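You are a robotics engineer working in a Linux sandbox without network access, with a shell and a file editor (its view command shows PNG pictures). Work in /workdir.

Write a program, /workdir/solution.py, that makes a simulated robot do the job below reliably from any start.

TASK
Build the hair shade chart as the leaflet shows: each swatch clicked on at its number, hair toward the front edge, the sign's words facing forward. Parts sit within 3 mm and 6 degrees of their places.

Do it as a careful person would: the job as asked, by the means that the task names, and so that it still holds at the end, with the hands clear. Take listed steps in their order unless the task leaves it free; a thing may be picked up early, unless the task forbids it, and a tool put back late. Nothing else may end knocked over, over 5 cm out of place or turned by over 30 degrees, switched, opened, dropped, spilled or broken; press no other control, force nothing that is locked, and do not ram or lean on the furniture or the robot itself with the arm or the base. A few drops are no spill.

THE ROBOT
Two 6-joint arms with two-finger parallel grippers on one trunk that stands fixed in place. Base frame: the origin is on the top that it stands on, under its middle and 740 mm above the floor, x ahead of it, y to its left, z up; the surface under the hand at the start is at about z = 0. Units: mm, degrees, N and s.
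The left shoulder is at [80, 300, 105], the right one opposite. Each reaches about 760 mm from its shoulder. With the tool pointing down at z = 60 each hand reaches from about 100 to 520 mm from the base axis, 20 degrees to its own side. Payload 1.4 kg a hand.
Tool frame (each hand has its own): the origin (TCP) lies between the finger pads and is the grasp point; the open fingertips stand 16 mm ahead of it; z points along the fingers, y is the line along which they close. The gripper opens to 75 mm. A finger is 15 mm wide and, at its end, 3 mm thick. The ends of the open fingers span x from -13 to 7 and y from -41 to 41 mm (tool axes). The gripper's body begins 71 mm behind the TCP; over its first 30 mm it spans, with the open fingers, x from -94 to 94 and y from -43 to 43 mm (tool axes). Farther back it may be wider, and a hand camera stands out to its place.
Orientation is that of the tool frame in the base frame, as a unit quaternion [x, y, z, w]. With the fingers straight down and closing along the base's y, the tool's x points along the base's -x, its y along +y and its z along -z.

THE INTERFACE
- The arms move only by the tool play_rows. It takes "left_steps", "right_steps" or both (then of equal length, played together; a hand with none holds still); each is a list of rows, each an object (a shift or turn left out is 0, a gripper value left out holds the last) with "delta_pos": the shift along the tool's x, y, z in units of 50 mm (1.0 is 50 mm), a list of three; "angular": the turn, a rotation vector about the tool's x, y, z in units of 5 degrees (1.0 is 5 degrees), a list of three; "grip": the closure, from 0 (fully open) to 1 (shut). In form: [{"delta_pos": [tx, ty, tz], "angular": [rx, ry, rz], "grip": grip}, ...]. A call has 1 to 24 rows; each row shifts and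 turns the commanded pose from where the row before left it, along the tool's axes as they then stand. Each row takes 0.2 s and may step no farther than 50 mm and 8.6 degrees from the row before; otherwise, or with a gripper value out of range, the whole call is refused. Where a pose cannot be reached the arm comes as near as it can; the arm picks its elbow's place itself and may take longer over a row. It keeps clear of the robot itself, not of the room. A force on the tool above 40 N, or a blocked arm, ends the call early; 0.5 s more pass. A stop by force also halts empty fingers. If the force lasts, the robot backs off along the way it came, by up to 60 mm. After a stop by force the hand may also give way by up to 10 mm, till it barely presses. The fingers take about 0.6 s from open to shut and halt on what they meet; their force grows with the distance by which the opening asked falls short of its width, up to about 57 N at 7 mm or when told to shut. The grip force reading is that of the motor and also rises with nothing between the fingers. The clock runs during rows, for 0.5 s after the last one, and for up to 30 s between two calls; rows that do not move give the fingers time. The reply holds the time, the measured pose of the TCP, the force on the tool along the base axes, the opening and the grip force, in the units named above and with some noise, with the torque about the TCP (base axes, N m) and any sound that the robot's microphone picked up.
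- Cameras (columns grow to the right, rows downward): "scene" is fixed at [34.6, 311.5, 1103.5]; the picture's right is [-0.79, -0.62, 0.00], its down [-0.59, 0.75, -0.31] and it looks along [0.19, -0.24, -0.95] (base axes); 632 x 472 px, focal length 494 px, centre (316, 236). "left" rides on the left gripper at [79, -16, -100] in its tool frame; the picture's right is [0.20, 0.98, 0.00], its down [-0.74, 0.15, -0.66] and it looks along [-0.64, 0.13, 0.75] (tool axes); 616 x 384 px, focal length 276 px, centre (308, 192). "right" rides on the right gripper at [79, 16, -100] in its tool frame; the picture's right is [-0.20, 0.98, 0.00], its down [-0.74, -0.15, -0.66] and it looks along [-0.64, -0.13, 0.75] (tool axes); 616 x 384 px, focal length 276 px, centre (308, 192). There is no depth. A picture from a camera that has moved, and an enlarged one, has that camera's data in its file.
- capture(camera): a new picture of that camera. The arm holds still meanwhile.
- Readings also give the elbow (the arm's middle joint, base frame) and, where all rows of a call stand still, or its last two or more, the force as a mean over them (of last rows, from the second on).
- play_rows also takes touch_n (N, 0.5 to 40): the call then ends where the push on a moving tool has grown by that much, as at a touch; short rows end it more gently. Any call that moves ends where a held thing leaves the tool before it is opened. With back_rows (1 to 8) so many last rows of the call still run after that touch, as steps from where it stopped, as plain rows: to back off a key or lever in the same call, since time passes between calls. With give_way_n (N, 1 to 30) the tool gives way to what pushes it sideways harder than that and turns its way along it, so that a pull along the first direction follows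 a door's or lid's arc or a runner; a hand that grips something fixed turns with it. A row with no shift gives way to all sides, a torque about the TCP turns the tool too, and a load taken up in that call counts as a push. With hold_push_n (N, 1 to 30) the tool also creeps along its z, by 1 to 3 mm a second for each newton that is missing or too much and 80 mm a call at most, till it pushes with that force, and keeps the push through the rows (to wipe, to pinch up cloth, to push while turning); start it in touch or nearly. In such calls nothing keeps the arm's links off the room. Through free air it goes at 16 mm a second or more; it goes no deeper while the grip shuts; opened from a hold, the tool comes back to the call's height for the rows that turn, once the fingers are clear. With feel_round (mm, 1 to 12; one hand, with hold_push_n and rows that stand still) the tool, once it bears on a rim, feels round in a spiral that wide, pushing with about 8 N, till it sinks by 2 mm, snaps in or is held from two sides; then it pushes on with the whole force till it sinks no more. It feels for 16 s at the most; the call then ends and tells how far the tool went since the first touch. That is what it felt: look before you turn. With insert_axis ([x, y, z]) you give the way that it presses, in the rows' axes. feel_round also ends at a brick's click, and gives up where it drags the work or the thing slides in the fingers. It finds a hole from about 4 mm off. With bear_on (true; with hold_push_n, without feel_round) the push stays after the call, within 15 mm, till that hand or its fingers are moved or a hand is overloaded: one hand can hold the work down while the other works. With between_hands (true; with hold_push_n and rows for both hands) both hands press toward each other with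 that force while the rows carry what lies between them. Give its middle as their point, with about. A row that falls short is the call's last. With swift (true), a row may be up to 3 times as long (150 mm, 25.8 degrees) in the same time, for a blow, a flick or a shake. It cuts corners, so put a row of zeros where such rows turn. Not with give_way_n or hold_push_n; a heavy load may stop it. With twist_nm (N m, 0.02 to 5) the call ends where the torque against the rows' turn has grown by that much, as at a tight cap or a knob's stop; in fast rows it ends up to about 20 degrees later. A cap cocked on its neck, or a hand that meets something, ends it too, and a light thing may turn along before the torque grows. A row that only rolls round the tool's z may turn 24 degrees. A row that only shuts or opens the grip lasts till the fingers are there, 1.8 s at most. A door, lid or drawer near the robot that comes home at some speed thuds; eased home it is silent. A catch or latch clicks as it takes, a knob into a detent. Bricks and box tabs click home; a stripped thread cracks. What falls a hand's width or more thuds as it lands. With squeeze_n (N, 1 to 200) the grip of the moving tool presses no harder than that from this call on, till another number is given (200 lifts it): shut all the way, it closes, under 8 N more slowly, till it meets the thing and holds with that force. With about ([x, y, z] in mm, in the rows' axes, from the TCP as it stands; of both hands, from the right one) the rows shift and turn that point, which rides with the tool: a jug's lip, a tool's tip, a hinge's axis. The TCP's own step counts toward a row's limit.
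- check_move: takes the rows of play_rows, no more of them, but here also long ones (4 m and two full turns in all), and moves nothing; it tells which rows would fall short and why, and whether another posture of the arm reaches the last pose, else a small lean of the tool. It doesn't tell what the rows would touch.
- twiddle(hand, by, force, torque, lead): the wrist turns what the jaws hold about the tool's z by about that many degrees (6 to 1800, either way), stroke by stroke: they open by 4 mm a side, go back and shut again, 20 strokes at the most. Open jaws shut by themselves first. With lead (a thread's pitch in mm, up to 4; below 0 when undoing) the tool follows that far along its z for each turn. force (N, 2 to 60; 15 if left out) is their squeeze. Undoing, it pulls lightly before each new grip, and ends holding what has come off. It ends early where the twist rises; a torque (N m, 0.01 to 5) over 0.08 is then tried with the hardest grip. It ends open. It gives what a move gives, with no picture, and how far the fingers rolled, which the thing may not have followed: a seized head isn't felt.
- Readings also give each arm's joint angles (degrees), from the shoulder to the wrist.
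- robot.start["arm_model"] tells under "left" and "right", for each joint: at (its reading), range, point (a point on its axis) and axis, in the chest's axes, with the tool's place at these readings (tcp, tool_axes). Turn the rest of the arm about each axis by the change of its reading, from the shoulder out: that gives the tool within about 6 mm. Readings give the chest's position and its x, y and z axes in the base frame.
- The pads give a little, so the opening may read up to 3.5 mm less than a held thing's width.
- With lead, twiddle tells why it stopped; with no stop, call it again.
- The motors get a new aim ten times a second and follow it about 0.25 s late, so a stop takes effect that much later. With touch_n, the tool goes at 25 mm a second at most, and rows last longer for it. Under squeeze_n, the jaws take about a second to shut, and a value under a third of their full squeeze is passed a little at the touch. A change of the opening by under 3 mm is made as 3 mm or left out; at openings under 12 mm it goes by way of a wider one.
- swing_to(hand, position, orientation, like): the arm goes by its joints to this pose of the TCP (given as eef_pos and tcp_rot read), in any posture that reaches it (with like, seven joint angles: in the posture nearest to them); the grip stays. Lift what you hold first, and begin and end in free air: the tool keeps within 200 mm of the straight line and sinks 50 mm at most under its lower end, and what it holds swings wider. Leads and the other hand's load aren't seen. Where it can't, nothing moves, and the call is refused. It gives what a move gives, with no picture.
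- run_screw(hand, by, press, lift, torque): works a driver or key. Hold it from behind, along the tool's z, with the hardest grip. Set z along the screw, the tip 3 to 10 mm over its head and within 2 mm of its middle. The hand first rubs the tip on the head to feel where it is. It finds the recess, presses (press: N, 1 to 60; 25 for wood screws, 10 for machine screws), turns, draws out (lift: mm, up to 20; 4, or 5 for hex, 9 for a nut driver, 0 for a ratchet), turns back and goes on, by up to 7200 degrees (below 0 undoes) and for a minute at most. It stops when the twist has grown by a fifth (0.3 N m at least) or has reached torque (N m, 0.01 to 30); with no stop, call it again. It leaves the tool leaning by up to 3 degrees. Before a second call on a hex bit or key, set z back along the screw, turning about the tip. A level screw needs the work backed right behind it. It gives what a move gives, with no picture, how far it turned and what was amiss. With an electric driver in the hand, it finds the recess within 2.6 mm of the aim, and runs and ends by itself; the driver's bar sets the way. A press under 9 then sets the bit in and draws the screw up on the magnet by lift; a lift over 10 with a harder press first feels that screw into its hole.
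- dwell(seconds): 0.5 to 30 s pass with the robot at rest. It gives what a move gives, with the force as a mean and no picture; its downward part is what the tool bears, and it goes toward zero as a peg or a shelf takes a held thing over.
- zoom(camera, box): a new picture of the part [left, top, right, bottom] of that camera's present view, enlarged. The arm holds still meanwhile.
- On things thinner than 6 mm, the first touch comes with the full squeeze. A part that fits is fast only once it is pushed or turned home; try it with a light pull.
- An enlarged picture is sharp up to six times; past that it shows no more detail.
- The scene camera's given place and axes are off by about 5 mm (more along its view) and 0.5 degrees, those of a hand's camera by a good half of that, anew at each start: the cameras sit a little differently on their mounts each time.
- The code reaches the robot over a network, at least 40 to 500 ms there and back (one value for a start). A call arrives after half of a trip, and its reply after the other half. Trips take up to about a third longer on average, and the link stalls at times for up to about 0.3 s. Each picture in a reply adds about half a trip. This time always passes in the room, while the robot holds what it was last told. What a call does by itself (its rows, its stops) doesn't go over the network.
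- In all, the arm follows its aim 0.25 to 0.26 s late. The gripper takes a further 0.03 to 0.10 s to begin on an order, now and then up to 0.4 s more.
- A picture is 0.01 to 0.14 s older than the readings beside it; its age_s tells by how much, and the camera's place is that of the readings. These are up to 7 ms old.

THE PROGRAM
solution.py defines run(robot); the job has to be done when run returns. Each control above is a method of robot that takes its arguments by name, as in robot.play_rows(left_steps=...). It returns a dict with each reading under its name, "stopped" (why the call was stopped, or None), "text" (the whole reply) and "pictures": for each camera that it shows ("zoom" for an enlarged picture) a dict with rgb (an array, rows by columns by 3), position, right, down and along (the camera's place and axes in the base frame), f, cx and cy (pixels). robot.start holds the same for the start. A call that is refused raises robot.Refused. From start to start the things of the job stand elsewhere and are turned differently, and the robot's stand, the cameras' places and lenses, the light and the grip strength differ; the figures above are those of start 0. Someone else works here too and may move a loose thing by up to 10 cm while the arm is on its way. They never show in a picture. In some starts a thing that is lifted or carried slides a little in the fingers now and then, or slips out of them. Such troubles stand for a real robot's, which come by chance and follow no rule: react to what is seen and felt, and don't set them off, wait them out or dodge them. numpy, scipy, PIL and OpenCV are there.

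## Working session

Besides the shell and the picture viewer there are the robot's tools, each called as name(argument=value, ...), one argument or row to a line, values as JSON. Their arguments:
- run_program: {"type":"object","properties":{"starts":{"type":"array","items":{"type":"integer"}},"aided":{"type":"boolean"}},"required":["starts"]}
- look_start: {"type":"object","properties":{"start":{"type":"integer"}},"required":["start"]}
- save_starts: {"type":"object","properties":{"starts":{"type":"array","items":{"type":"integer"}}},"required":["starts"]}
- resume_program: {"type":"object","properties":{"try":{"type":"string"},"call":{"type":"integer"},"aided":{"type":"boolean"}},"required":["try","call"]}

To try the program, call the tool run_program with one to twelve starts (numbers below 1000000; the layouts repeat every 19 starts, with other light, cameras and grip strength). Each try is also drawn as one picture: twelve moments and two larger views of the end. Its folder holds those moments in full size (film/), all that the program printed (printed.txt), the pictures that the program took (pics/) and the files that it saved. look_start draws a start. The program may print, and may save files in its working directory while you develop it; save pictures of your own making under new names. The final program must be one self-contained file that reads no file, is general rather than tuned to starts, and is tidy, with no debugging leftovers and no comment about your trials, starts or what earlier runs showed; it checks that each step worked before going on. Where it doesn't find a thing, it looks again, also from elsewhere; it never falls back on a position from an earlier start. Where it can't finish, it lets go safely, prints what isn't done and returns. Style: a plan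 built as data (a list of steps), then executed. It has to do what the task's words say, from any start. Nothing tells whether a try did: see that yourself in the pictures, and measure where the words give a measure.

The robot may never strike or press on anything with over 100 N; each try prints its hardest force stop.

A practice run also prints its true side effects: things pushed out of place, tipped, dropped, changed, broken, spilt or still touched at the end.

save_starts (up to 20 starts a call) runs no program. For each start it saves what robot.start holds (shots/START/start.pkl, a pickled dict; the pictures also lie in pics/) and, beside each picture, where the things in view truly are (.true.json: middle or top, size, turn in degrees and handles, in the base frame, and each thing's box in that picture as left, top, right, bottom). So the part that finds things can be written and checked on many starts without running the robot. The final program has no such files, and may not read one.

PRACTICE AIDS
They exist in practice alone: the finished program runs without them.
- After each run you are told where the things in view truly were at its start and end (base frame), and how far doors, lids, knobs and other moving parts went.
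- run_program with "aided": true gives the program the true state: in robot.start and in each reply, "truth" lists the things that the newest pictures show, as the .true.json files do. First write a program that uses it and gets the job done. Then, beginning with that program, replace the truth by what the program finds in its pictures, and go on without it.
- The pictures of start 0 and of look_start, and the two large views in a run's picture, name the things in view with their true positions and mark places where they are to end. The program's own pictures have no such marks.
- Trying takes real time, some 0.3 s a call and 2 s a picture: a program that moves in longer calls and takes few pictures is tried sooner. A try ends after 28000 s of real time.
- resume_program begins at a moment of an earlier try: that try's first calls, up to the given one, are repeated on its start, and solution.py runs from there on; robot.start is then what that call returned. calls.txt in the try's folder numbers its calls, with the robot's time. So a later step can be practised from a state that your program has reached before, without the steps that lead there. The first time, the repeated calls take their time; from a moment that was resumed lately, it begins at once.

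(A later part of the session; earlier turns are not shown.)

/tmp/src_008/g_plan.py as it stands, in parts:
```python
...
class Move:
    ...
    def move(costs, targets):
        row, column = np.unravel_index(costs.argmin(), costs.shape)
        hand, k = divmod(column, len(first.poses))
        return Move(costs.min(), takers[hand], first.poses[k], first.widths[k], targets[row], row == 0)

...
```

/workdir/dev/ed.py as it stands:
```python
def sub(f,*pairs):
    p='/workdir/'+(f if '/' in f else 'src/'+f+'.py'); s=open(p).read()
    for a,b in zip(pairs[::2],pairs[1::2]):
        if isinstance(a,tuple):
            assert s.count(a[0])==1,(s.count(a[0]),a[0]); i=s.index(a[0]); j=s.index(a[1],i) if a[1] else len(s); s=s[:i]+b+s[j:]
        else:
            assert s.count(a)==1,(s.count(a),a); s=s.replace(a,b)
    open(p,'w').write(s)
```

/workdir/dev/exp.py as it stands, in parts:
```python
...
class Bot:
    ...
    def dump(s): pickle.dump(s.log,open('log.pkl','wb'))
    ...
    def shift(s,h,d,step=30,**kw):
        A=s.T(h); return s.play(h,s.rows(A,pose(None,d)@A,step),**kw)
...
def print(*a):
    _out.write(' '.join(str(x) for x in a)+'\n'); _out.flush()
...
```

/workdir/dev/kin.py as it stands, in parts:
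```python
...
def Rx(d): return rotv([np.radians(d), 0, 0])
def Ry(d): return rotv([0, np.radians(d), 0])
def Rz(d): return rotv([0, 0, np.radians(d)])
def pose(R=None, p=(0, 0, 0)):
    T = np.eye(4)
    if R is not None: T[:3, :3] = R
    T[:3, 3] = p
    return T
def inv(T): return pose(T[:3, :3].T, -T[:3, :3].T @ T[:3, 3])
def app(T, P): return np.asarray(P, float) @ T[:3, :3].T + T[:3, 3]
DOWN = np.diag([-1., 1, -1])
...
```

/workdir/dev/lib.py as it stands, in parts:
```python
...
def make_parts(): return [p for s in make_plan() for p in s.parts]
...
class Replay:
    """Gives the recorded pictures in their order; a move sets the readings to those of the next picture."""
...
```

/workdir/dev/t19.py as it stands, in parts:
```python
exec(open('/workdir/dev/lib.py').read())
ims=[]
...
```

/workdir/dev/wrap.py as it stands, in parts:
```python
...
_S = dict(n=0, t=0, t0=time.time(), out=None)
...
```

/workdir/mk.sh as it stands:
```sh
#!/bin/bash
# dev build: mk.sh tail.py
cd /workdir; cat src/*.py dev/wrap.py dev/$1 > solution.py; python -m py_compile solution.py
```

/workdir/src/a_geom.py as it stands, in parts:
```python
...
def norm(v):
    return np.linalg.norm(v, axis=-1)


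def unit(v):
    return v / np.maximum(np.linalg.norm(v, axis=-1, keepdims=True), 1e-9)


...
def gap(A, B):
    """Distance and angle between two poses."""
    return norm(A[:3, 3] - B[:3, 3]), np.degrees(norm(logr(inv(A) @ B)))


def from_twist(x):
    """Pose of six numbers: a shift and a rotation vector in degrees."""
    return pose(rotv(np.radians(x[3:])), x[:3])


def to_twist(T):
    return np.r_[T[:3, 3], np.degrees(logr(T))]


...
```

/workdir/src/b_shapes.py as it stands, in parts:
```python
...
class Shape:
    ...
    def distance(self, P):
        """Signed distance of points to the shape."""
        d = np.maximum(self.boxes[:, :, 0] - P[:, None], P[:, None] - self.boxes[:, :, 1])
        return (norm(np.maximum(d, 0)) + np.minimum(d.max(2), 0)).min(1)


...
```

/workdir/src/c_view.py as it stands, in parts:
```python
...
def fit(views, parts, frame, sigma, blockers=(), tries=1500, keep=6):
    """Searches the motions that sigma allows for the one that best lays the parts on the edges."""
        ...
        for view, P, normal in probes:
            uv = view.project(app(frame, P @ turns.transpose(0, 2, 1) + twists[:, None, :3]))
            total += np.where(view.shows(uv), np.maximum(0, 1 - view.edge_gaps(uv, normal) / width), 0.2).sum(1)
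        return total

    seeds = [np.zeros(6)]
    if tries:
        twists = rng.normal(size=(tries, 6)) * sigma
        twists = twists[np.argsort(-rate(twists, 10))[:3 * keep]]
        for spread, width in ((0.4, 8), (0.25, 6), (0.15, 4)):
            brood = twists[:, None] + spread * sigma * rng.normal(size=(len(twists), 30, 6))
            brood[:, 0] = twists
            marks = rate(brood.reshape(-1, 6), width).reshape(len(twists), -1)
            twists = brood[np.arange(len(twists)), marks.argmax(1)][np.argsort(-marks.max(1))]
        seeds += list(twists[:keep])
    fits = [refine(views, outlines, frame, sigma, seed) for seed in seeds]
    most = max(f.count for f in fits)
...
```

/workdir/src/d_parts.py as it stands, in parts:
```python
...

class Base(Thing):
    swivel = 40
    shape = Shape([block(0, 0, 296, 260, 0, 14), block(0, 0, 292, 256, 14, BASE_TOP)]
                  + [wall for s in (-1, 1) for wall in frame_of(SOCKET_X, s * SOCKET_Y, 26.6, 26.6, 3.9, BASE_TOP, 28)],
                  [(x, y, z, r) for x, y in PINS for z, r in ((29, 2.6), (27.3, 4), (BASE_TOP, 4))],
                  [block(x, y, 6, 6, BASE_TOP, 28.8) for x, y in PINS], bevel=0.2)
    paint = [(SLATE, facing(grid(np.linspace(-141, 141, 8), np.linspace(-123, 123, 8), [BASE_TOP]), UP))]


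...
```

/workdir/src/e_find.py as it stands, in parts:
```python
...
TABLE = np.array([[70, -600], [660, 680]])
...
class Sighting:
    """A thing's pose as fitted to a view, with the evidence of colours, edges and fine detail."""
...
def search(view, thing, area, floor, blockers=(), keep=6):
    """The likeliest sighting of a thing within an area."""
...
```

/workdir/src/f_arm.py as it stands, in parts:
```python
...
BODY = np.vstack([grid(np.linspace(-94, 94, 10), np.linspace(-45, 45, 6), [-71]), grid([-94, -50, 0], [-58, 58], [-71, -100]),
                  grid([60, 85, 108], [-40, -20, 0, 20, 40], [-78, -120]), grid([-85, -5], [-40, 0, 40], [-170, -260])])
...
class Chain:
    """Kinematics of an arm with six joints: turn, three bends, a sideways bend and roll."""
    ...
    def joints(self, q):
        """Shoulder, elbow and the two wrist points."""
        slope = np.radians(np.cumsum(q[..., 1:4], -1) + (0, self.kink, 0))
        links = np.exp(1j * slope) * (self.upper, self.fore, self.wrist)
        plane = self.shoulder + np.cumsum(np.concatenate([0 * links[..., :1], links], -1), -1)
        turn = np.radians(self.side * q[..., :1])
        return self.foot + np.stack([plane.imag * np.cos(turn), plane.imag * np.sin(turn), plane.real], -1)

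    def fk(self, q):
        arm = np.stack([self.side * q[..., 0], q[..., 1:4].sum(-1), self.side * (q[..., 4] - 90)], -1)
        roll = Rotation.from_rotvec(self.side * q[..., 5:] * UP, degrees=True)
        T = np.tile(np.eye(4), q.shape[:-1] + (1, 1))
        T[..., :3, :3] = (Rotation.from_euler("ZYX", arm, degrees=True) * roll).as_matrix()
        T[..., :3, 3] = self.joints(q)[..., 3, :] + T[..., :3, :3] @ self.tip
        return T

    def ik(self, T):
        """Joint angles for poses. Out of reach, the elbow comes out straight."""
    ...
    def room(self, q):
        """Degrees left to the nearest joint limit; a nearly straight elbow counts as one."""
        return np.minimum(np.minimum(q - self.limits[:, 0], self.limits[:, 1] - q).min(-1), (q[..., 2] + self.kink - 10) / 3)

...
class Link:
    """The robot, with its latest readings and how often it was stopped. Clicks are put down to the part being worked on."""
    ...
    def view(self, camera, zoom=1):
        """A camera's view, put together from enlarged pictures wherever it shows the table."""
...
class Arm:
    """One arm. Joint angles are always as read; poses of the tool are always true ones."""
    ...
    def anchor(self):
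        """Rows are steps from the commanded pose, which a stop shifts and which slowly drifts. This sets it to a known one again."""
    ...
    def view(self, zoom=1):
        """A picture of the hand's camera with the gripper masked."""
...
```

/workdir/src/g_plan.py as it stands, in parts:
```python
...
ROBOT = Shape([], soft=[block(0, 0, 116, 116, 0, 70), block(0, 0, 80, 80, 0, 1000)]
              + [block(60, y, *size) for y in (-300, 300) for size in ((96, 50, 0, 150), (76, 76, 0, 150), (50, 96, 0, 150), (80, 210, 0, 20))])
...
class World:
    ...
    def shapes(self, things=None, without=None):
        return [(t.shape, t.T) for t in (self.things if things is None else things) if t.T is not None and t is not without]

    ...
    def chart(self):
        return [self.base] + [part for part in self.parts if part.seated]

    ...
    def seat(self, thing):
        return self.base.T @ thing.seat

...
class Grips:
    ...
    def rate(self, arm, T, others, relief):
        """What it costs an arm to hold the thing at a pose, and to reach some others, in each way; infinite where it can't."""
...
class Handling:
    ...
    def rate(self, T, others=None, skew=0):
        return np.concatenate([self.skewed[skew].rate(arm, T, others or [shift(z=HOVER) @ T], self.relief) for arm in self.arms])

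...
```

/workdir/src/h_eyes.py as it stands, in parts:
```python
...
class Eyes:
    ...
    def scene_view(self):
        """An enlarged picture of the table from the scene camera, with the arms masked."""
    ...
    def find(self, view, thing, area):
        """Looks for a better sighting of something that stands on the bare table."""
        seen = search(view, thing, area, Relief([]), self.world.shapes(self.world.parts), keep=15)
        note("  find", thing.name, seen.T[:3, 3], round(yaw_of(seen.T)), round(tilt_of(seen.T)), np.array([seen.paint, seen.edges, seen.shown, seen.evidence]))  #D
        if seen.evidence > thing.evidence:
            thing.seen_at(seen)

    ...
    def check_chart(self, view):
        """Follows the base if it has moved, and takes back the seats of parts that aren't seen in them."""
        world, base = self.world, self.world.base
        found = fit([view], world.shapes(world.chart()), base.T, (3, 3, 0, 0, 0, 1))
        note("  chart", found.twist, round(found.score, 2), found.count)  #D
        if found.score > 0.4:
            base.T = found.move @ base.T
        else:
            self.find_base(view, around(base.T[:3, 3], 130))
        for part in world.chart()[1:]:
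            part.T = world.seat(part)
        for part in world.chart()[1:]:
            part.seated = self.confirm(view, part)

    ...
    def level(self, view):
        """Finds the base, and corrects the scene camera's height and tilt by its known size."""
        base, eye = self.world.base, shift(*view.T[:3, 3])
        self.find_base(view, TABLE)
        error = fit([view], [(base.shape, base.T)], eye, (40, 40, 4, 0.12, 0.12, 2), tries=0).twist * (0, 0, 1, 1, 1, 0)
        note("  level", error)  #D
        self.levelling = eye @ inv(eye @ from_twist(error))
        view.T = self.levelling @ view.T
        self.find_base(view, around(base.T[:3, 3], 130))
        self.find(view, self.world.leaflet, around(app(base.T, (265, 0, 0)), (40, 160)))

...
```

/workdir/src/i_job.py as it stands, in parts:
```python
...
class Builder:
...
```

View /workdir/v/a.png

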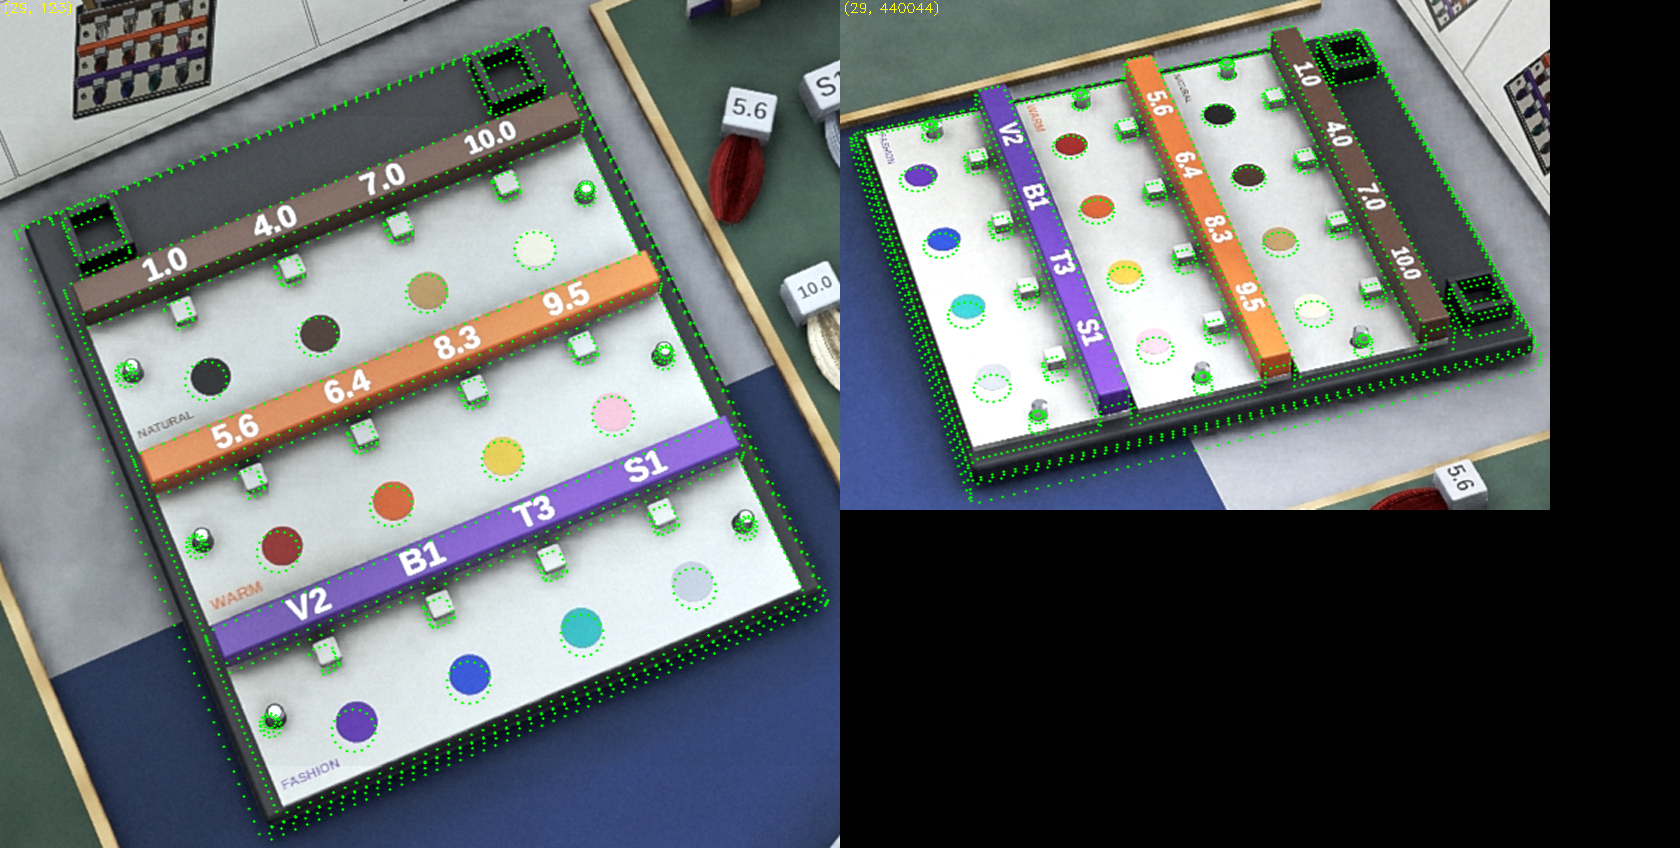

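```bash
cd /workdir && cat > dev/t20.py <<'EOF'
exec(open('/workdir/dev/lib.py').read())
def note(*a): pass
ds=[d for r in (21,22,23,29) for d in sorted(glob.glob('/workdir/runs/%03d_*'%r)) if os.path.exists(d+'/my')]
for d in ds[int(sys.argv[1])::2]:
    R=_S['robot']=Replay(d,0); b=Builder(R,make_parts()); w=b.world; base=w.base
    while R.pics[0][1]!='scene': R.pics.pop(0)
    b.link.state=R.pics[0][2]; view=b.eyes.scene_view(); eye=shift(*view.T[:3,3])
    b.eyes.find(view,base,TABLE); t0=time.time()
    ray=(base.T-eye)[:3,3]/eye[2,3]
    S=[Sighting(view, base, shift(*depth * ray) @ base.T, (2, 2, 0, 0, 0, 0.7)) for depth in range(-32, 33, 4)]
    seen=max(S,key=lambda s:s.edges); out=[]
    for tl in (0.12,0.4):
        f=fit([view], [(base.shape, seen.T)], eye, (40, 40, 4, tl, tl, 2), tries=0); T=f.move@seen.T; out.append(np.r_[T[2,3],np.degrees(T[:2,2]),f.score])
    print(d[-12:],'%.0f'%eye[2,3],' '.join('%d'%(100*s.edges) for s in S),*out,'%.0fs'%(time.time()-t0),end=' ')
    R.moved=True
    while R.pics and R.pics[0][1]!='scene': R.pics.pop(0)
    if R.pics and '021_' not in d:
        b.link.state=R.pics[0][2]; view=b.eyes.scene_view()
        f=fit([view],[(base.shape,T)]+[(p.shape,T@p.seat) for p in w.parts[:3]],T,(3,3,5,1,1,1)); T=f.move@T; print('ref',np.r_[T[2,3],np.degrees(T[:2,2]),f.score],end='')
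    print(flush=True)
EOF
export OMP_NUM_THREADS=1 OPENBLAS_NUM_THREADS=1; (python dev/t20.py 0 > /tmp/a0 2>&1 & python dev/t20.py 1 > /tmp/a1 2>&1; wait); cat /tmp/a0 /tmp/a1
```

```text
_start110011 869 39 38 39 40 44 51 59 59 52 49 46 37 35 34 33 32 32 [ 5.2  -0.03  0.07  0.62] [3.34 0.04 0.21 0.62] 3s 
s/021_start2 1386 40 43 42 40 42 45 52 56 56 55 55 51 47 40 32 28 28 [ 1.28 -0.13  0.02  0.58] [ 1.03 -0.18  0.03  0.58] 3s 
/021_start27 1017 38 39 39 39 36 38 40 45 52 59 57 55 50 44 37 31 29 [-4.    0.04  0.13  0.61] [-3.8   0.06  0.15  0.61] 4s 
/021_start47 1445 41 43 42 42 37 48 50 56 64 60 47 43 37 40 39 38 36 [-0.94 -0.13  0.06  0.65] [-1.41 -0.31  0.16  0.64] 4s 
/021_start69 1289 39 37 38 40 44 50 55 57 56 57 55 48 46 39 38 35 29 [ 2.04 -0.25  0.11  0.6 ] [ 1.62 -0.35  0.13  0.6 ] 3s 
/021_start86 1519 49 39 43 45 54 60 60 52 47 46 42 44 42 40 35 34 35 [ 9.91 -0.1   0.04  0.62] [ 9.42 -0.24  0.12  0.62] 3s 
/022_start88 1462 41 45 49 47 43 45 50 54 61 56 47 43 41 44 40 36 31 [-0.81 -0.12  0.06  0.62] [-1.4  -0.28  0.15  0.62] 4s ref [ 0.36 -0.42  0.16  0.61]
/022_start91 938 38 41 44 44 49 44 50 60 54 52 42 29 28 29 30 28 27 [ 2.77 -0.01  0.14  0.61] [ 2.54 -0.01  0.18  0.61] 4s ref [ 4.13 -0.26 -0.02  0.66]
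/022_start93 900 36 30 35 37 44 46 45 44 50 59 52 50 39 28 30 28 28 [-3.54  0.13 -0.04  0.6 ] [-3.16  0.19 -0.06  0.6 ] 3s ref [-2.85 -0.01 -0.13  0.7 ]
023_start101 1112 35 36 34 34 38 39 46 54 58 45 39 35 40 37 32 30 33 [ 0.68 -0.15  0.01  0.59] [ 0.2  -0.32  0.05  0.58] 4s ref [ 0.89 -0.27  0.19  0.61]
023_start105 1154 31 34 36 33 38 44 42 46 48 58 59 45 40 39 41 38 36 [-6.44 -0.06  0.11  0.63] [-7.01 -0.15  0.23  0.63] 4s ref [-4.61 -0.17  0.15  0.62]
023_start112 1097 44 49 46 40 50 59 55 45 48 46 41 37 34 34 36 35 31 [10.21 -0.3  -0.    0.63] [ 9.46 -0.58 -0.02  0.65] 4s ref [ 8.89 -0.7   0.07  0.29]
029_start119 1372 37 39 39 39 41 44 50 55 57 54 53 50 44 40 31 28 36 [2.45 0.17 0.04 0.58] [3.03 0.26 0.06 0.59] 3s ref [4.36 0.24 0.09 0.63]
029_start124 1457 35 33 35 41 46 47 44 45 46 51 56 57 50 45 41 34 32 [-10.39  -0.12  -0.01   0.57] [-10.9   -0.25  -0.     0.58] 4s ref [-10.15  -0.21   0.1    0.62]
_start220022 1434 41 41 43 44 43 42 44 50 57 59 57 56 54 49 45 37 35 [-3.5  -0.03  0.1   0.6 ] [-3.35 -0.05  0.14  0.6 ] 3s ref [-4.23 -0.04  0.09  0.69]
/021_start16 1419 39 43 45 44 43 43 47 54 58 58 55 55 54 48 41 31 28 [-0.35  0.14  0.02  0.6 ] [0.1  0.21 0.03 0.6 ] 3s 
/021_start20 337 26 32 32 33 33 34 39 51 46 41 29 28 31 31 30 22 20 [5.78 0.19 0.15 0.59] [5.87 0.22 0.17 0.59] 3s 
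_start330033 508 44 43 42 43 42 48 50 52 58 56 49 47 45 43 42 41 41 [-0.47  0.06  0.01  0.6 ] [-0.18  0.09 -0.    0.6 ] 2s 
_start550055 920 37 36 32 35 37 43 47 55 54 50 45 38 30 28 26 28 26 [4.47 0.31 0.1  0.61] [5.05 0.37 0.12 0.61] 4s 
/021_start80 441 35 35 43 43 46 46 47 50 56 65 61 54 48 45 42 41 40 [-3.15  0.15  0.06  0.68] [-2.94  0.18  0.07  0.69] 2s 
/021_start87 1443 42 42 36 41 40 44 48 51 61 66 58 48 45 40 36 33 38 [-3.71  0.08  0.02  0.66] [-3.43  0.15  0.07  0.67] 3s 
/022_start90 1439 42 43 41 45 46 52 59 58 49 44 38 36 38 37 35 25 32 [ 5.58 -0.14  0.1   0.62] [ 4.68 -0.28  0.24  0.63] 4s ref [ 8.01 -0.67 -0.07  0.63]
/022_start92 1109 35 35 40 43 47 45 48 55 58 52 44 39 31 38 37 33 30 [0.84 0.11 0.23 0.58] [0.39 0.27 0.5  0.59] 4s ref [3.21 0.24 0.23 0.62]
/022_start94 1080 35 35 38 41 43 53 59 56 44 38 38 40 36 33 32 35 33 [ 6.86 -0.12  0.01  0.6 ] [ 6.5  -0.29  0.05  0.6 ] 4s ref [ 8.68 -0.15 -0.07  0.62]
023_start102 1441 46 51 50 40 46 48 59 63 59 52 49 43 44 43 42 40 37 [4.25 0.09 0.07 0.64] [4.61 0.23 0.25 0.64] 3s ref [6.69 0.24 0.17 0.67]
023_start106 393 40 44 42 50 52 53 59 65 67 61 54 51 50 48 47 44 35 [ 0.58 -0.1   0.01  0.7 ] [ 0.69 -0.14  0.03  0.7 ] 2s ref [ 0.65 -0.4   0.03  0.7 ]
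/023_start60 1255 39 39 40 41 40 41 43 45 49 55 59 59 57 56 54 48 43 [-8.71  0.11  0.01  0.61] [-8.33  0.16  0.01  0.61] 3s ref [-6.86  0.21  0.07  0.27]
029_start123 1099 32 33 35 36 36 36 36 46 47 40 44 54 62 47 45 43 41 [-15.2    0.02  -0.01   0.63] [-15.15   0.03  -0.02   0.62] 4s ref [-12.98  -0.27   0.1    0.65]
029_start132 1368 46 44 44 48 51 57 56 47 45 38 33 33 37 33 31 30 30 [ 9.94 -0.14  0.14  0.59] [ 9.39 -0.23  0.31  0.59] 4s ref [12.87 -0.41  0.16  0.63]
_start440044 1015 31 33 34 35 37 37 36 36 41 42 42 47 40 46 44 41 41 [-19.28   0.18   0.48   0.55] [-12.53   0.13   0.91   0.6 ] 3s ref [-11.58   0.29   0.98   0.64]
```

```bash
cd /workdir && cat > /tmp/e.py <<'EOF'
exec(open('/workdir/dev/ed.py').read())
sub('h_eyes', ("        error = fit([view], [(base.shape, base.T)], eye,", "        note(\"  level\""), '''        ray = unit((base.T - eye)[:3, 3])
        seen = max((Sighting(view, base, shift(*depth * ray) @ base.T, (2, 2, 2, 0.4, 0.4, 0.7)) for depth in range(-45, 46, 3)),
                   key=lambda seen: seen.edges)
        error = to_twist(inv(eye) @ seen.T @ inv(base.T) @ eye) * (0, 0, 1, 1, 1, 0)
''',
('''        found = fit([view], world.shapes(world.chart()), base.T, (3, 3, 0, 0, 0, 1))''', "        for part in world.chart()[1:]:\n            part.T"),
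'''        near, far = (fit([view], world.shapes(world.chart()), base.T, (reach, reach, 0, 0, 0, turn), tries=tries)
                     for reach, turn, tries in ((3, 1, 1500), (55, 10, 40000)))
        note("  chart", near.twist, round(near.score, 2), near.count, far.twist, round(far.score, 2))  #D
        base.T = (far if far.score > near.score + 0.1 else near).move @ base.T
''')
sub('c_view', "        twists = twists[np.argsort(-rate(twists, 10))[:3 * keep]]", "        marks = np.concatenate([rate(some, 10) for some in np.array_split(twists, tries // 2000 + 1)])\n        twists = twists[np.argsort(-marks)[:3 * keep]]")
sub('d_parts', "class Base(Thing):\n    swivel = 40", "class Base(Thing):\n    swivel, proof = 40, 0.9")
sub('dev/t20.py', ("    ray=", "    R.moved"), '''    T0=view.T.copy(); b.eyes.level(view); T=inv(b.eyes.levelling)@base.T
    print(d[-12:],np.r_[T[2,3],np.degrees(T[:2,2]),base.evidence,w.leaflet.evidence],'%.0fs'%(time.time()-t0),end=' ')
''', "        b.link.state=R.pics[0][2]; view=b.eyes.scene_view()\n        f=", '''        b.link.state=R.pics[0][2]; view=b.eyes.scene_view(); B=base.T; errs=[]; rng=np.random.default_rng(len(d)+int(eye[2,3]))
        for k in range(4):
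            base.T=B@from_twist(np.r_[Rz(rng.uniform(0,360))[0]*(0,40,70,100)[k],0,0,rng.uniform(-15,15)*(k>0)])
            for p in w.parts[:3]: p.T=w.seat(p); p.seated=True
            b.eyes.check_chart(view); errs.append(round(gap(B,base.T)[0],1))
        print(errs,end=' '); view.T=T0
        f=''')
EOF
python /tmp/e.py; export OMP_NUM_THREADS=1 OPENBLAS_NUM_THREADS=1; (python dev/t20.py 0 > /tmp/a0 2>&1 & python dev/t20.py 1 > /tmp/a1 2>&1; wait); cat /tmp/a0 /tmp/a1 | sed 's/np.float64//g'
cat > dev/x10.py <<'EOF'
def run(robot):
    import re
    _S['robot']=robot; rng=np.random.default_rng(0); link=Link(robot); data=[]
    for hand in ('right','left'):
        arm=Arm(link,hand); arm.anchor(); ch=arm.chain; note(ch.limits)
        for k in range(170 if hand=='right' else 60):
            T=pose(Rz(rng.uniform(-130,130))@Ry(rng.uniform(-45,45))@Rx(rng.uniform(-10,10))@DOWN,(0,0,rng.uniform(15,130)))
            if k%2: T[:3,:3]=Rz(rng.uniform(-60,60))@Ry(rng.uniform(-45,10))@DOWN
            turn=pose(Rz(rng.uniform(-90,90)),ch.foot)
            Q=ch.ik(np.array([turn@shift(r)@T for r in np.linspace(290,70,22)]))
            if ch.room(Q[0])<3: continue
            Q=Q[np.cumprod(ch.room(Q)>0)>0]
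            P=ch.fk(np.array([arm.aim,(arm.aim+Q[0])/2,*Q]))
            rows=[{"delta_pos": list(x[:3] / 50), "angular": list(x[3:] / 5)} for x in map(to_twist, inv(P[:-1]) @ P[1:])]
            try: r=robot.check_move(**{hand+'_steps':rows})
            except robot.Refused as e: note('refused',e); continue
            data.append((hand,Q,r['text'])); note(k,len(Q),r['text'][:300].replace('\n','|'))
    pickle.dump(data,open('data.pkl','wb'))
    raise SystemError
EOF
./mk.sh x10.py
```

```text
_start110011 [2.35 0.01 0.26 0.23 0.18] 16s 
s/021_start2 [-0.78 -0.26 -0.03  0.44  0.15] 12s 
/021_start27 [-4.17  0.06  0.15  0.36  0.22] 16s 
/021_start47 [-2.26 -0.42  0.23  0.63  0.12] 13s 
/021_start69 [ 3.07 -0.27  0.21  0.38  0.17] 13s 
/021_start86 [ 8.63 -0.37  0.16  0.6   0.15] 12s 
/022_start88 [-1.02 -0.26  0.18  0.6   0.16] 13s [(0.5), (0.5), (0.5), (0.5)] ref [ 0.36 -0.42  0.16  0.61]
/022_start91 [3.1  0.03 0.15 0.59 0.23] 13s [(0.5), (0.5), (0.5), (0.5)] ref [ 4.14 -0.26 -0.02  0.66]
/022_start93 [-2.88  0.21 -0.09  0.51  0.24] 13s [(0.5), (0.5), (0.5), (0.5)] ref [-2.84 -0.01 -0.13  0.7 ]
023_start101 [ 0.37 -0.3   0.03  0.58  0.18] 14s [(0.6), (0.6), (0.6), (0.6)] ref [ 0.89 -0.27  0.2   0.61]
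023_start105 [-6.87 -0.13  0.22  0.61  0.13] 14s [(0.5), (0.5), (0.5), (0.5)] ref [-4.6  -0.16  0.15  0.62]
023_start112 [ 8.69 -0.67  0.03  0.65  0.18] 13s [(0.0), (0.0), (0.0), (313.4)] ref [ 8.87 -0.71  0.07  0.29]
029_start119 [3.54 0.31 0.12 0.41 0.19] 12s [(0.2), (0.2), (0.2), (0.2)] ref [4.42 0.24 0.1  0.63]
029_start124 [-12.19  -0.37   0.06   0.58   0.24] 13s [(0.3), (0.3), (0.3), (0.3)] ref [-10.18  -0.21   0.11   0.62]
_start220022 [-2.54  0.    0.18  0.07  0.28] 16s [(0.4), (0.4), (0.4), (0.4)] ref [-4.23 -0.04  0.09  0.69]
/021_start16 [0.74 0.25 0.07 0.49 0.15] 12s 
/021_start20 [ 3.28  0.23  0.02  0.31 -0.04] 16s 
_start330033 [-0.88  0.06  0.    0.17 -0.11] 12s 
_start550055 [5.56 0.41 0.16 0.32 0.17] 18s 
/021_start80 [-2.78  0.19  0.09  0.39  0.07] 12s 
/021_start87 [-2.97  0.21  0.11  0.61  0.15] 12s 
/022_start90 [ 3.97 -0.37  0.33  0.63  0.2 ] 13s [(0.7), (0.7), (0.7), (0.7)] ref [ 7.99 -0.68 -0.06  0.63]
/022_start92 [-1.21  0.12  0.65  0.59  0.21] 14s [(0.6), (0.6), (0.6), (0.6)] ref [3.18 0.24 0.24 0.62]
/022_start94 [ 6.2  -0.34  0.1   0.43  0.33] 17s [(0.3), (0.3), (0.3), (0.3)] ref [ 8.66 -0.15 -0.06  0.62]
023_start102 [3.84 0.14 0.26 0.65 0.16] 13s [(0.5), (0.5), (0.5), (0.5)] ref [6.69 0.24 0.17 0.67]
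023_start106 [-0.03 -0.14 -0.    0.34 -0.  ] 13s [(1.2), (1.2), (1.2), (1.2)] ref [ 0.27 -0.41  0.02  0.7 ]
/023_start60 [-8.13  0.19  0.06  0.42  0.21] 14s [(0.2), (0.2), (143.3), (327.2)] ref [-6.82  0.21  0.07  0.27]
029_start123 [-15.2    0.03  -0.02   0.63   0.07] 15s [(0.6), (0.6), (0.6), (0.6)] ref [-12.99  -0.27   0.1    0.65]
029_start132 [ 8.9  -0.29  0.37  0.58  0.27] 13s [(0.5), (0.5), (0.5), (0.5)] ref [12.85 -0.41  0.17  0.63]
_start440044 [-11.9    0.21   1.     0.29   0.18] 18s [(0.2), (0.2), (0.2), (0.2)] ref [-11.55   0.29   0.98   0.64]
```

run_program(
  starts=[0],
  aided=true,
)

```text
start 0: the program crashed; ended at 8 s after 154 calls; force stops 0; side effects: none; picture: runs/030_start0/film.png
truly, at the start (base frame, mm): chart base middle [346.0, 61.0, 15.0], turned -88.0 degrees; sign post middle [451.0, -373.0, 41.0], turned 137.0 degrees; sign post middle [295.0, -406.0, 35.0], turned -128.0 degrees; chart sign middle [470.0, -240.0, 37.0], turned -90.0 degrees; fashion shade strip middle [338.0, 381.0, 16.0], turned -89.0 degrees; natural shade strip middle [230.0, 380.0, 16.0], turned -89.0 degrees; warm shade strip middle [516.0, 453.0, 15.0], turned 54.0 degrees; hair swatch middle [299.0, -291.0, 14.0], turned -90.0 degrees; hair swatch middle [385.0, -238.0, 14.0], turned -90.0 degrees; hair swatch middle [213.0, -185.0, 14.0], turned -90.0 degrees; hair swatch middle [299.0, -132.0, 14.0], turned -90.0 degrees; hair swatch middle [414.0, -130.0, 14.0], turned 31.0 degrees; hair swatch middle [213.0, -291.0, 14.0], turned -90.0 degrees; hair swatch middle [299.0, -185.0, 14.0], turned -90.0 degrees; hair swatch middle [299.0, -238.0, 14.0], turned -90.0 degrees; hair swatch middle [213.0, -238.0, 14.0], turned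 -90.0 degrees
truly, at the end (base frame, mm): chart base middle [346.0, 61.0, 15.0], turned -88.0 degrees; sign post middle [451.0, -373.0, 41.0], turned 137.0 degrees; sign post middle [295.0, -406.0, 35.0], turned -128.0 degrees; chart sign middle [470.0, -240.0, 37.0], turned -90.0 degrees; fashion shade strip middle [338.0, 381.0, 16.0], turned -89.0 degrees; natural shade strip middle [230.0, 380.0, 16.0], turned -89.0 degrees; warm shade strip middle [516.0, 453.0, 15.0], turned 54.0 degrees; hair swatch middle [299.0, -291.0, 14.0], turned -90.0 degrees; hair swatch middle [385.0, -238.0, 14.0], turned -90.0 degrees; hair swatch middle [213.0, -185.0, 14.0], turned -90.0 degrees; hair swatch middle [299.0, -132.0, 14.0], turned -90.0 degrees; hair swatch middle [414.0, -130.0, 14.0], turned 31.0 degrees; hair swatch middle [213.0, -291.0, 14.0], turned -90.0 degrees; hair swatch middle [299.0, -185.0, 14.0], turned -90.0 degrees; hair swatch middle [299.0, -238.0, 14.0], turned -90.0 degrees; hair swatch middle [213.0, -238.0, 14.0], turned -90.0 degrees
Traceback (most recent call last):
  File "solution.py", line 2129, in run
    arm=Arm(link,hand); arm.anchor(); ch=arm.chain; note(ch.limits)
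  File "solution.py", line 1135, in __init__
    self.chain = Chain(link.state["arm_model"][hand], link.state["chest position"])
                       ~~~~~~~~~~^^^^^^^^^^^^^
KeyError: 'arm_model'
```

```bash
cd /workdir && head -12 runs/030_start0/out.txt | cut -c1-330; grep -c body runs/030_start0/out.txt; grep -oE "row [0-9]+: [a-z' ]+" runs/030_start0/out.txt | sed 's/row [0-9]*: //' | sort | uniq -c; ls shots | head -30 | tr '\n' ' '
```

```text
1 1    !! {'truth': [{'name': 'chart base', 'centre': [346.0, 61.0, 15.0], 'size': [260.0, 296.0, 29.0], 'yaw': -88.0, 'tilt': 0, 'foot_top_z': [0.0, 29.0]}, {'name': 'sign post', 'centre': [451.0, -373.0, 41.0], 'size': [18.0, 18.0, 70.0], 'yaw': 137.0, 'tilt': 0, 'foot_top_z': [6.0, 76.0]}, {'name': 'sign post', 'centre': [295
1 1 [[-148. 173.] [ -88. 118.] [ 2. 175.] [ -88. 88.] [ 2. 178.] [-118. 118.]]
1 1 0 22 right hand would fall short: row 14, 15, 16, 17, 18, 19, 20, 21, 22, 23 (row 14: the arm would meet the robot's body; short by 14.0 mm and 0.0 degrees; no clear posture reaches the last pose from here)
1 1 1 22 right hand would fall short: row 20, 21, 22, 23 (row 20: the arm would meet the robot's body; short by 6.0 mm and 0.0 degrees; no clear posture reaches the last pose from here)
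1 1 3 22 right hand would fall short: row 20, 21, 22, 23 (row 20: the arm would meet the robot's body; short by 8.0 mm and 0.0 degrees; no clear posture reaches the last pose from here; it does with the tool turned by [10.0, 28.0, 0.0] degrees about the base axes)
1 1 4 21 every row is in reach
1 1 5 22 right hand would fall short: row 13, 14, 15, 16, 17, 18, 19, 20, 21, 22, 23 (row 13: the arm would meet the robot's body; short by 9.0 mm and 0.0 degrees; no clear posture reaches the last pose from here)
1 1 7 21 right hand would fall short: row 18, 19, 20, 21, 22 (row 18: the arm would meet the robot's body; short by 13.0 mm and 0.0 degrees; no clear posture reaches the last pose from here)
1 1 8 22 right hand would fall short: row 16, 17, 18, 19, 20, 21, 22, 23 (row 16: the arm would meet the robot's body; short by 13.0 mm and 0.0 degrees; no clear posture reaches the last pose from here)
1 1 9 22 right hand would fall short: row 15, 16, 17, 18, 19, 20, 21, 22, 23 (row 15: the arm would meet the robot's body; short by 6.0 mm and 0.0 degrees; no clear posture reaches the last pose from here)
1 1 10 22 right hand would fall short: row 21, 22, 23 (row 21: the arm would meet the robot's body; short by 4.0 mm and 0.0 degrees; no clear posture reaches the last pose from here)
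1 1 11 22 right hand would fall short: row 18, 19, 20, 21, 22, 23 (row 18: the arm would meet the robot's body; short by 6.0 mm and 0.0 degrees; no clear posture reaches the last pose from here)
143
    143 the arm would meet the robot's body
0 1 10 1001 10010 11 110011 12 123456 13 14 15 16 17 18 19 2 20 2002 21 22 220022 23 24 25 26 27 28 29 3 
```

```bash
cd /workdir && cat > dev/t21.py <<'EOF'
exec(open('/workdir/dev/lib.py').read())
import re
st=pickle.load(open('/workdir/runs/030_start0/start.pkl','rb')); ch=Chain(st['arm_model']['right'],st['chest position'])
txt={int(l.split()[2]):l for l in open('/workdir/runs/030_start0/out.txt') if l.split()[2].isdigit()}
rng=np.random.default_rng(0); B=[]; OK=[]
for k in range(170):
    T=pose(Rz(rng.uniform(-130,130))@Ry(rng.uniform(-45,45))@Rx(rng.uniform(-10,10))@DOWN,(0,0,rng.uniform(15,130)))
    if k%2: T[:3,:3]=Rz(rng.uniform(-60,60))@Ry(rng.uniform(-45,10))@DOWN
    turn=pose(Rz(rng.uniform(-90,90)),ch.foot)
    Q=ch.ik(np.array([turn@shift(r)@T for r in np.linspace(290,70,22)]))
    if k not in txt: continue
    m=re.search(r'\(row (\d+):.*?by ([\d.]+) mm',txt[k])
    if m and int(m[1])>2: r=np.linspace(290,70,22)[int(m[1])-2]+float(m[2]); B.append(ch.ik(turn@shift(r)@T))
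B+=[(0.7,-21.1,138.6,51.9,88.5,3.2),(0.6,-20.4,138.8,50.8,88.5,2.7),(-1.0,-28.3,141.3,44.0,80.9,-17.3)]
B=np.array(B); T=ch.fk(B); J=ch.joints(B); print(ch.foot,ch.shoulder)
P=app(T,BODY); d=np.array([ROBOT.distance(p).min() for p in P]); print('dist to ROBOT',np.sort(d).round())
def seg(p,a,b):
    s=np.clip(((p-a)*(b-a)).sum(-1)/((b-a)**2).sum(-1),0,1)[...,None]; return norm(p-a-s*(b-a))
def model(x):
    cam=app(T,x[None,0:3])[:,0]; return seg(cam,ch.foot,ch.foot+(0,0,x[3]))-x[4]
if __name__=='__main__':
  F=app(inv(T),np.array([ch.foot+(0,0,105)]))[:,0]
  for i in np.argsort(B[:,5]): print(B[i].round(),F[i].round(),d[i].round(),BODY[ROBOT.distance(P[i]).argmin()])
EOF
python dev/t21.py | awk 'NR<6 || NR%2==0' | tr -s ' '
```

```text
[ 60.1 -300.1 0. ] (105+20.000886574565346j)
dist to ROBOT [-33. -27. -27. -25. -24. -21. -21. -19. -19. -18. -18. -18. -18. -18. -18. -17. -16. -16. -15. -14. -14. -13. -13. -12. -11. -10. -9. -9. -9. -9. -9. -8. -8. -7. -7. -6. -6. -5. -5.
 -5. -5. -5. -5. -5. -5. -5. -5. -4. -4. -4. -4. -3. -3. -3. -3. -2. -2. -2. -2. -1. -0. -0. -0. 1. 1. 1. 1. 1. 2. 2. 3. 3. 4. 4. 4. 4. 4. 4.
 4. 6. 6. 6. 8. 8. 8. 8. 8. 9. 9. 9. 10. 11. 12. 12. 13. 13. 13. 13. 14. 14. 14. 15. 15. 15. 16. 16. 16. 16. 17. 17. 18. 19. 19. 20. 20. 21. 21.
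 23. 23. 23. 23. 23. 24. 24. 25. 26. 26. 28. 29. 31. 31. 31. 34. 34. 34. 36. 40. 42. 42. 44. 45. 45.]
[ -31. -32. 137. 81. 72. -112.] [-41. 120. -15.] 15.0 [-50. 58. -71.]
[ 25. -38. 137. 81. 66. -105.] [-13. 122. -24.] 16.0 [ 0. 58. -71.]
[ 38. -34. 136. 80. 74. -99.] [-18. 120. -17.] 19.0 [ 0. 58. -71.]
[-80. -33. 144. 68. 53. -91.] [ 23. 129. -76.] 20.0 [ 0. 58. -71.]
[108. -29. 148. 62. 115. -88.] [-79. 134. -84.] 23.0 [-94. 58. -71.]
[ 57. -26. 140. 66. 60. -84.] [ 32. 145. -66.] 36.0 [ 0. 58. -100.]
[ -8. -47. 149. 68. 46. -75.] [ 50. 90. -96.] -5.0 [ 0. 58. -100.]
[ 20. -24. 148. 59. 73. -74.] [ 18. 130. -83.] 20.0 [ 0. 58. -71.]
[ 46. -41. 140. 76. 100. -71.] [-28. 121. -32.] 12.0 [-50. 58. -71.]
[ 65. -18. 133. 70. 80. -63.] [ 52. 137. -24.] 45.0 [ 0. 58. -71.]
[-54. -19. 141. 62. 97. -61.] [ 25. 150. -59.] 42.0 [ 0. 58. -71.]
[-61. -50. 143. 72. 65. -58.] [ 63. 75. -59.] -18.0 [ 52.22 45. -71. ]
[ 49. -48. 154. 53. 55. -57.] [ 55. 93. -120.] -5.0 [ 94. 45. -71.]
[ 81. -8. 140. 66. 117. -55.] [ -4. 157. -56.] 9.0 [ -85. -40. -260.]
[ 66. -25. 129. 82. 83. -51.] [59. 88. 13.] 31.0 [ 52.22 45. -71. ]
[-62. -31. 139. 71. 97. -49.] [ 34. 117. -34.] 14.0 [ 0. 58. -71.]
[-44. -38. 136. 75. 82. -47.] [ 62. 86. -23.] -0.0 [ 73.11 45. -71. ]
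[100. -11. 139. 71. 113. -46.] [ 14. 139. -39.] 13.0 [ -85. -40. -260.]
[-95. -43. 146. 54. 66. -45.] [ 89. 93. -102.] -0.0 [ 94. 45. -71.]
[ 43. -14. 137. 82. 114. -42.] [-13. 119. -18.] 15.0 [ 0. 58. -71.]
[-53. -32. 128. 83. 89. -39.] [62. 82. 14.] 40.0 [ 94. 45. -71.]
[-35. -37. 142. 68. 84. -37.] [ 74. 74. -50.] -19.0 [ 73.11 45. -71. ]
[-43. -31. 134. 77. 90. -35.] [ 67. 79. -10.] 16.0 [ 31.33 45. -71. ]
[-33. -37. 158. 26. 65. -33.] [ 85. 93. -180.] 4.0 [ 108. 40. -120.]
[-28. -15. 143. 58. 93. -30.] [ 96. 88. -70.] -5.0 [ 94. 45. -71.]
[-30. -28. 138. 60. 85. -29.] [119. 79. -64.] -9.0 [108. 40. -78.]
[-35. -22. 143. 44. 83. -26.] [ 137. 82. -117.] -2.0 [ 108. 40. -120.]
[ 72. -41. 137. 56. 77. -22.] [147. 56. -83.] -11.0 [108. 40. -78.]
[ -0. -3. 135. 60. 85. -20.] [143. 57. -51.] -5.0 [108. 40. -78.]
[ 28. -42. 137. 52. 78. -17.] [153. 47. -94.] -2.0 [108. 40. -78.]
[-62. -43. 133. 73. 85. -17.] [107. 31. -24.] 4.0 [ 94. -9. -71.]
[-101. -36. 144. 39. 70. -16.] [ 155. 47. -142.] 4.0 [ 108. 40. -120.]
[-57. -22. 141. 44. 85. -15.] [ 159. 51. -120.] 2.0 [ 108. 40. -120.]
[ 8. -24. 145. 36. 79. -13.] [ 157. 41. -146.] 3.0 [ 108. 40. -120.]
[ 1. -36. 143. 39. 83. -11.] [ 159. 35. -140.] 3.0 [ 108. 40. -120.]
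[-53. -32. 129. 81. 90. -9.] [91. 20. 8.] 34.0 [ 94. -27. -71.]
[-61. -20. 132. 70. 90. -8.] [126. 25. -23.] 2.0 [ 94. -9. -71.]
[ 77. -23. 141. 42. 88. -5.] [ 169. 17. -127.] 9.0 [ 108. 0. -120.]
[ 50. -35. 146. 34. 89. -2.] [ 157. 6. -156.] 8.0 [ 108. 0. -120.]
[-39. -42. 134. 73. 86. 1.] [108. -13. -24.] 1.0 [ 94. -45. -71.]
[-75. -22. 133. 73. 90. 1.] [112. -4. -16.] 6.0 [ 73.11 -27. -71. ]
[ 48. -20. 140. 46. 91. 3.] [ 163. -10. -109.] 4.0 [ 108. 0. -120.]
[-11. -15. 137. 66. 89. 6.] [122. -20. -40.] -14.0 [ 94. -9. -71.]
[-45. 1. 135. 69. 87. 7.] [117. -27. -22.] -5.0 [ 94. -27. -71.]
[-10. -29. 137. 70. 90. 9.] [103. -23. -33.] -7.0 [ 94. -45. -71.]
[-31. 2. 141. 67. 83. 11.] [ 93. -42. -38.] -16.0 [ 94. -45. -71.]
[ 14. -27. 142. 73. 88. 13.] [ 74. -32. -35.] -13.0 [ 52.22 -27. -71. ]
[-57. -36. 133. 82. 90. 14.] [ 75. -29. 0.] 26.0 [ 94. -45. -71.]
[ 9. -26. 142. 70. 87. 20.] [ 76. -51. -41.] -18.0 [ 52.22 -45. -71. ]
[ 15. -24. 132. 80. 87. 21.] [ 75. -55. 1.] 21.0 [ 31.33 -45. -71. ]
[ 4. -4. 144. 66. 83. 23.] [ 75. -64. -49.] -21.0 [ 73.11 -45. -71. ]
[ 9. -34. 149. 53. 95. 24.] [ 96. -55. -99.] -27.0 [ 94. -45. -71.]
[-72. -10. 140. 56. 87. 25.] [118. -81. -72.] -9.0 [108. -40. -78.]
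[ 10. -22. 146. 64. 86. 29.] [ 73. -72. -63.] -15.0 [ 94. -45. -71.]
[ 10. 2. 136. 75. 62. 30.] [ 36. -131. -28.] 31.0 [ 52.22 -45. -71. ]
[-60. -30. 142. 61. 94. 32.] [ 95. -79. -67.] -14.0 [ 94. -45. -71.]
[-94. -30. 128. 84. 89. 36.] [ 62. -80. 18.] 44.0 [ 31.33 -45. -71. ]
[ 89. -61. 140. 80. 111. 43.] [ 65. -32. -39.] -18.0 [ 73.11 -27. -71. ]
[ 54. -38. 141. 68. 98. 43.] [ 67. -83. -49.] -9.0 [ 73.11 -45. -71. ]
[ 55. -36. 155. 39. 114. 46.] [ 69. -105. -145.] 8.0 [108. -40. -78.]
[ -9. -50. 143. 76. 116. 51.] [ 66. -48. -54.] -24.0 [ 52.22 -45. -71. ]
[-10. -47. 131. 85. 107. 54.] [ 64. -64. 0.] 14.0 [ 94. -45. -71.]
[ 73. -43. 149. 57. 109. 55.] [ 55. -100. -95.] 4.0 [ 73.11 -45. -71. ]
[ 21. -17. 150. 58. 61. 60.] [ -11. -140. -93.] 28.0 [ 0. -58. -100.]
[ 8. -9. 157. 46. 48. 63.] [ -12. -134. -132.] 26.0 [ -50. -58. -100.]
[-87. -21. 139. 69. 82. 69.] [ -10. -140. -37.] 31.0 [ 0. -58. -71.]
[ -6. -29. 157. 56. 69. 73.] [ -32. -115. -110.] 10.0 [-50. -58. -71.]
[ -1. -36. 152. 56. 118. 74.] [ 23. -117. -105.] 15.0 [ 0. -58. -100.]
[ 27. -34. 143. 69. 96. 88.] [ -27. -132. -50.] 25.0 [ 0. -58. -71.]
[ 38. -39. 136. 81. 109. 92.] [ 2. -118. -17.] 13.0 [ 0. -58. -71.]
[-94. -19. 135. 73. 99. 105.] [ -59. -148. -19.] 45.0 [-94. -58. -71.]
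```

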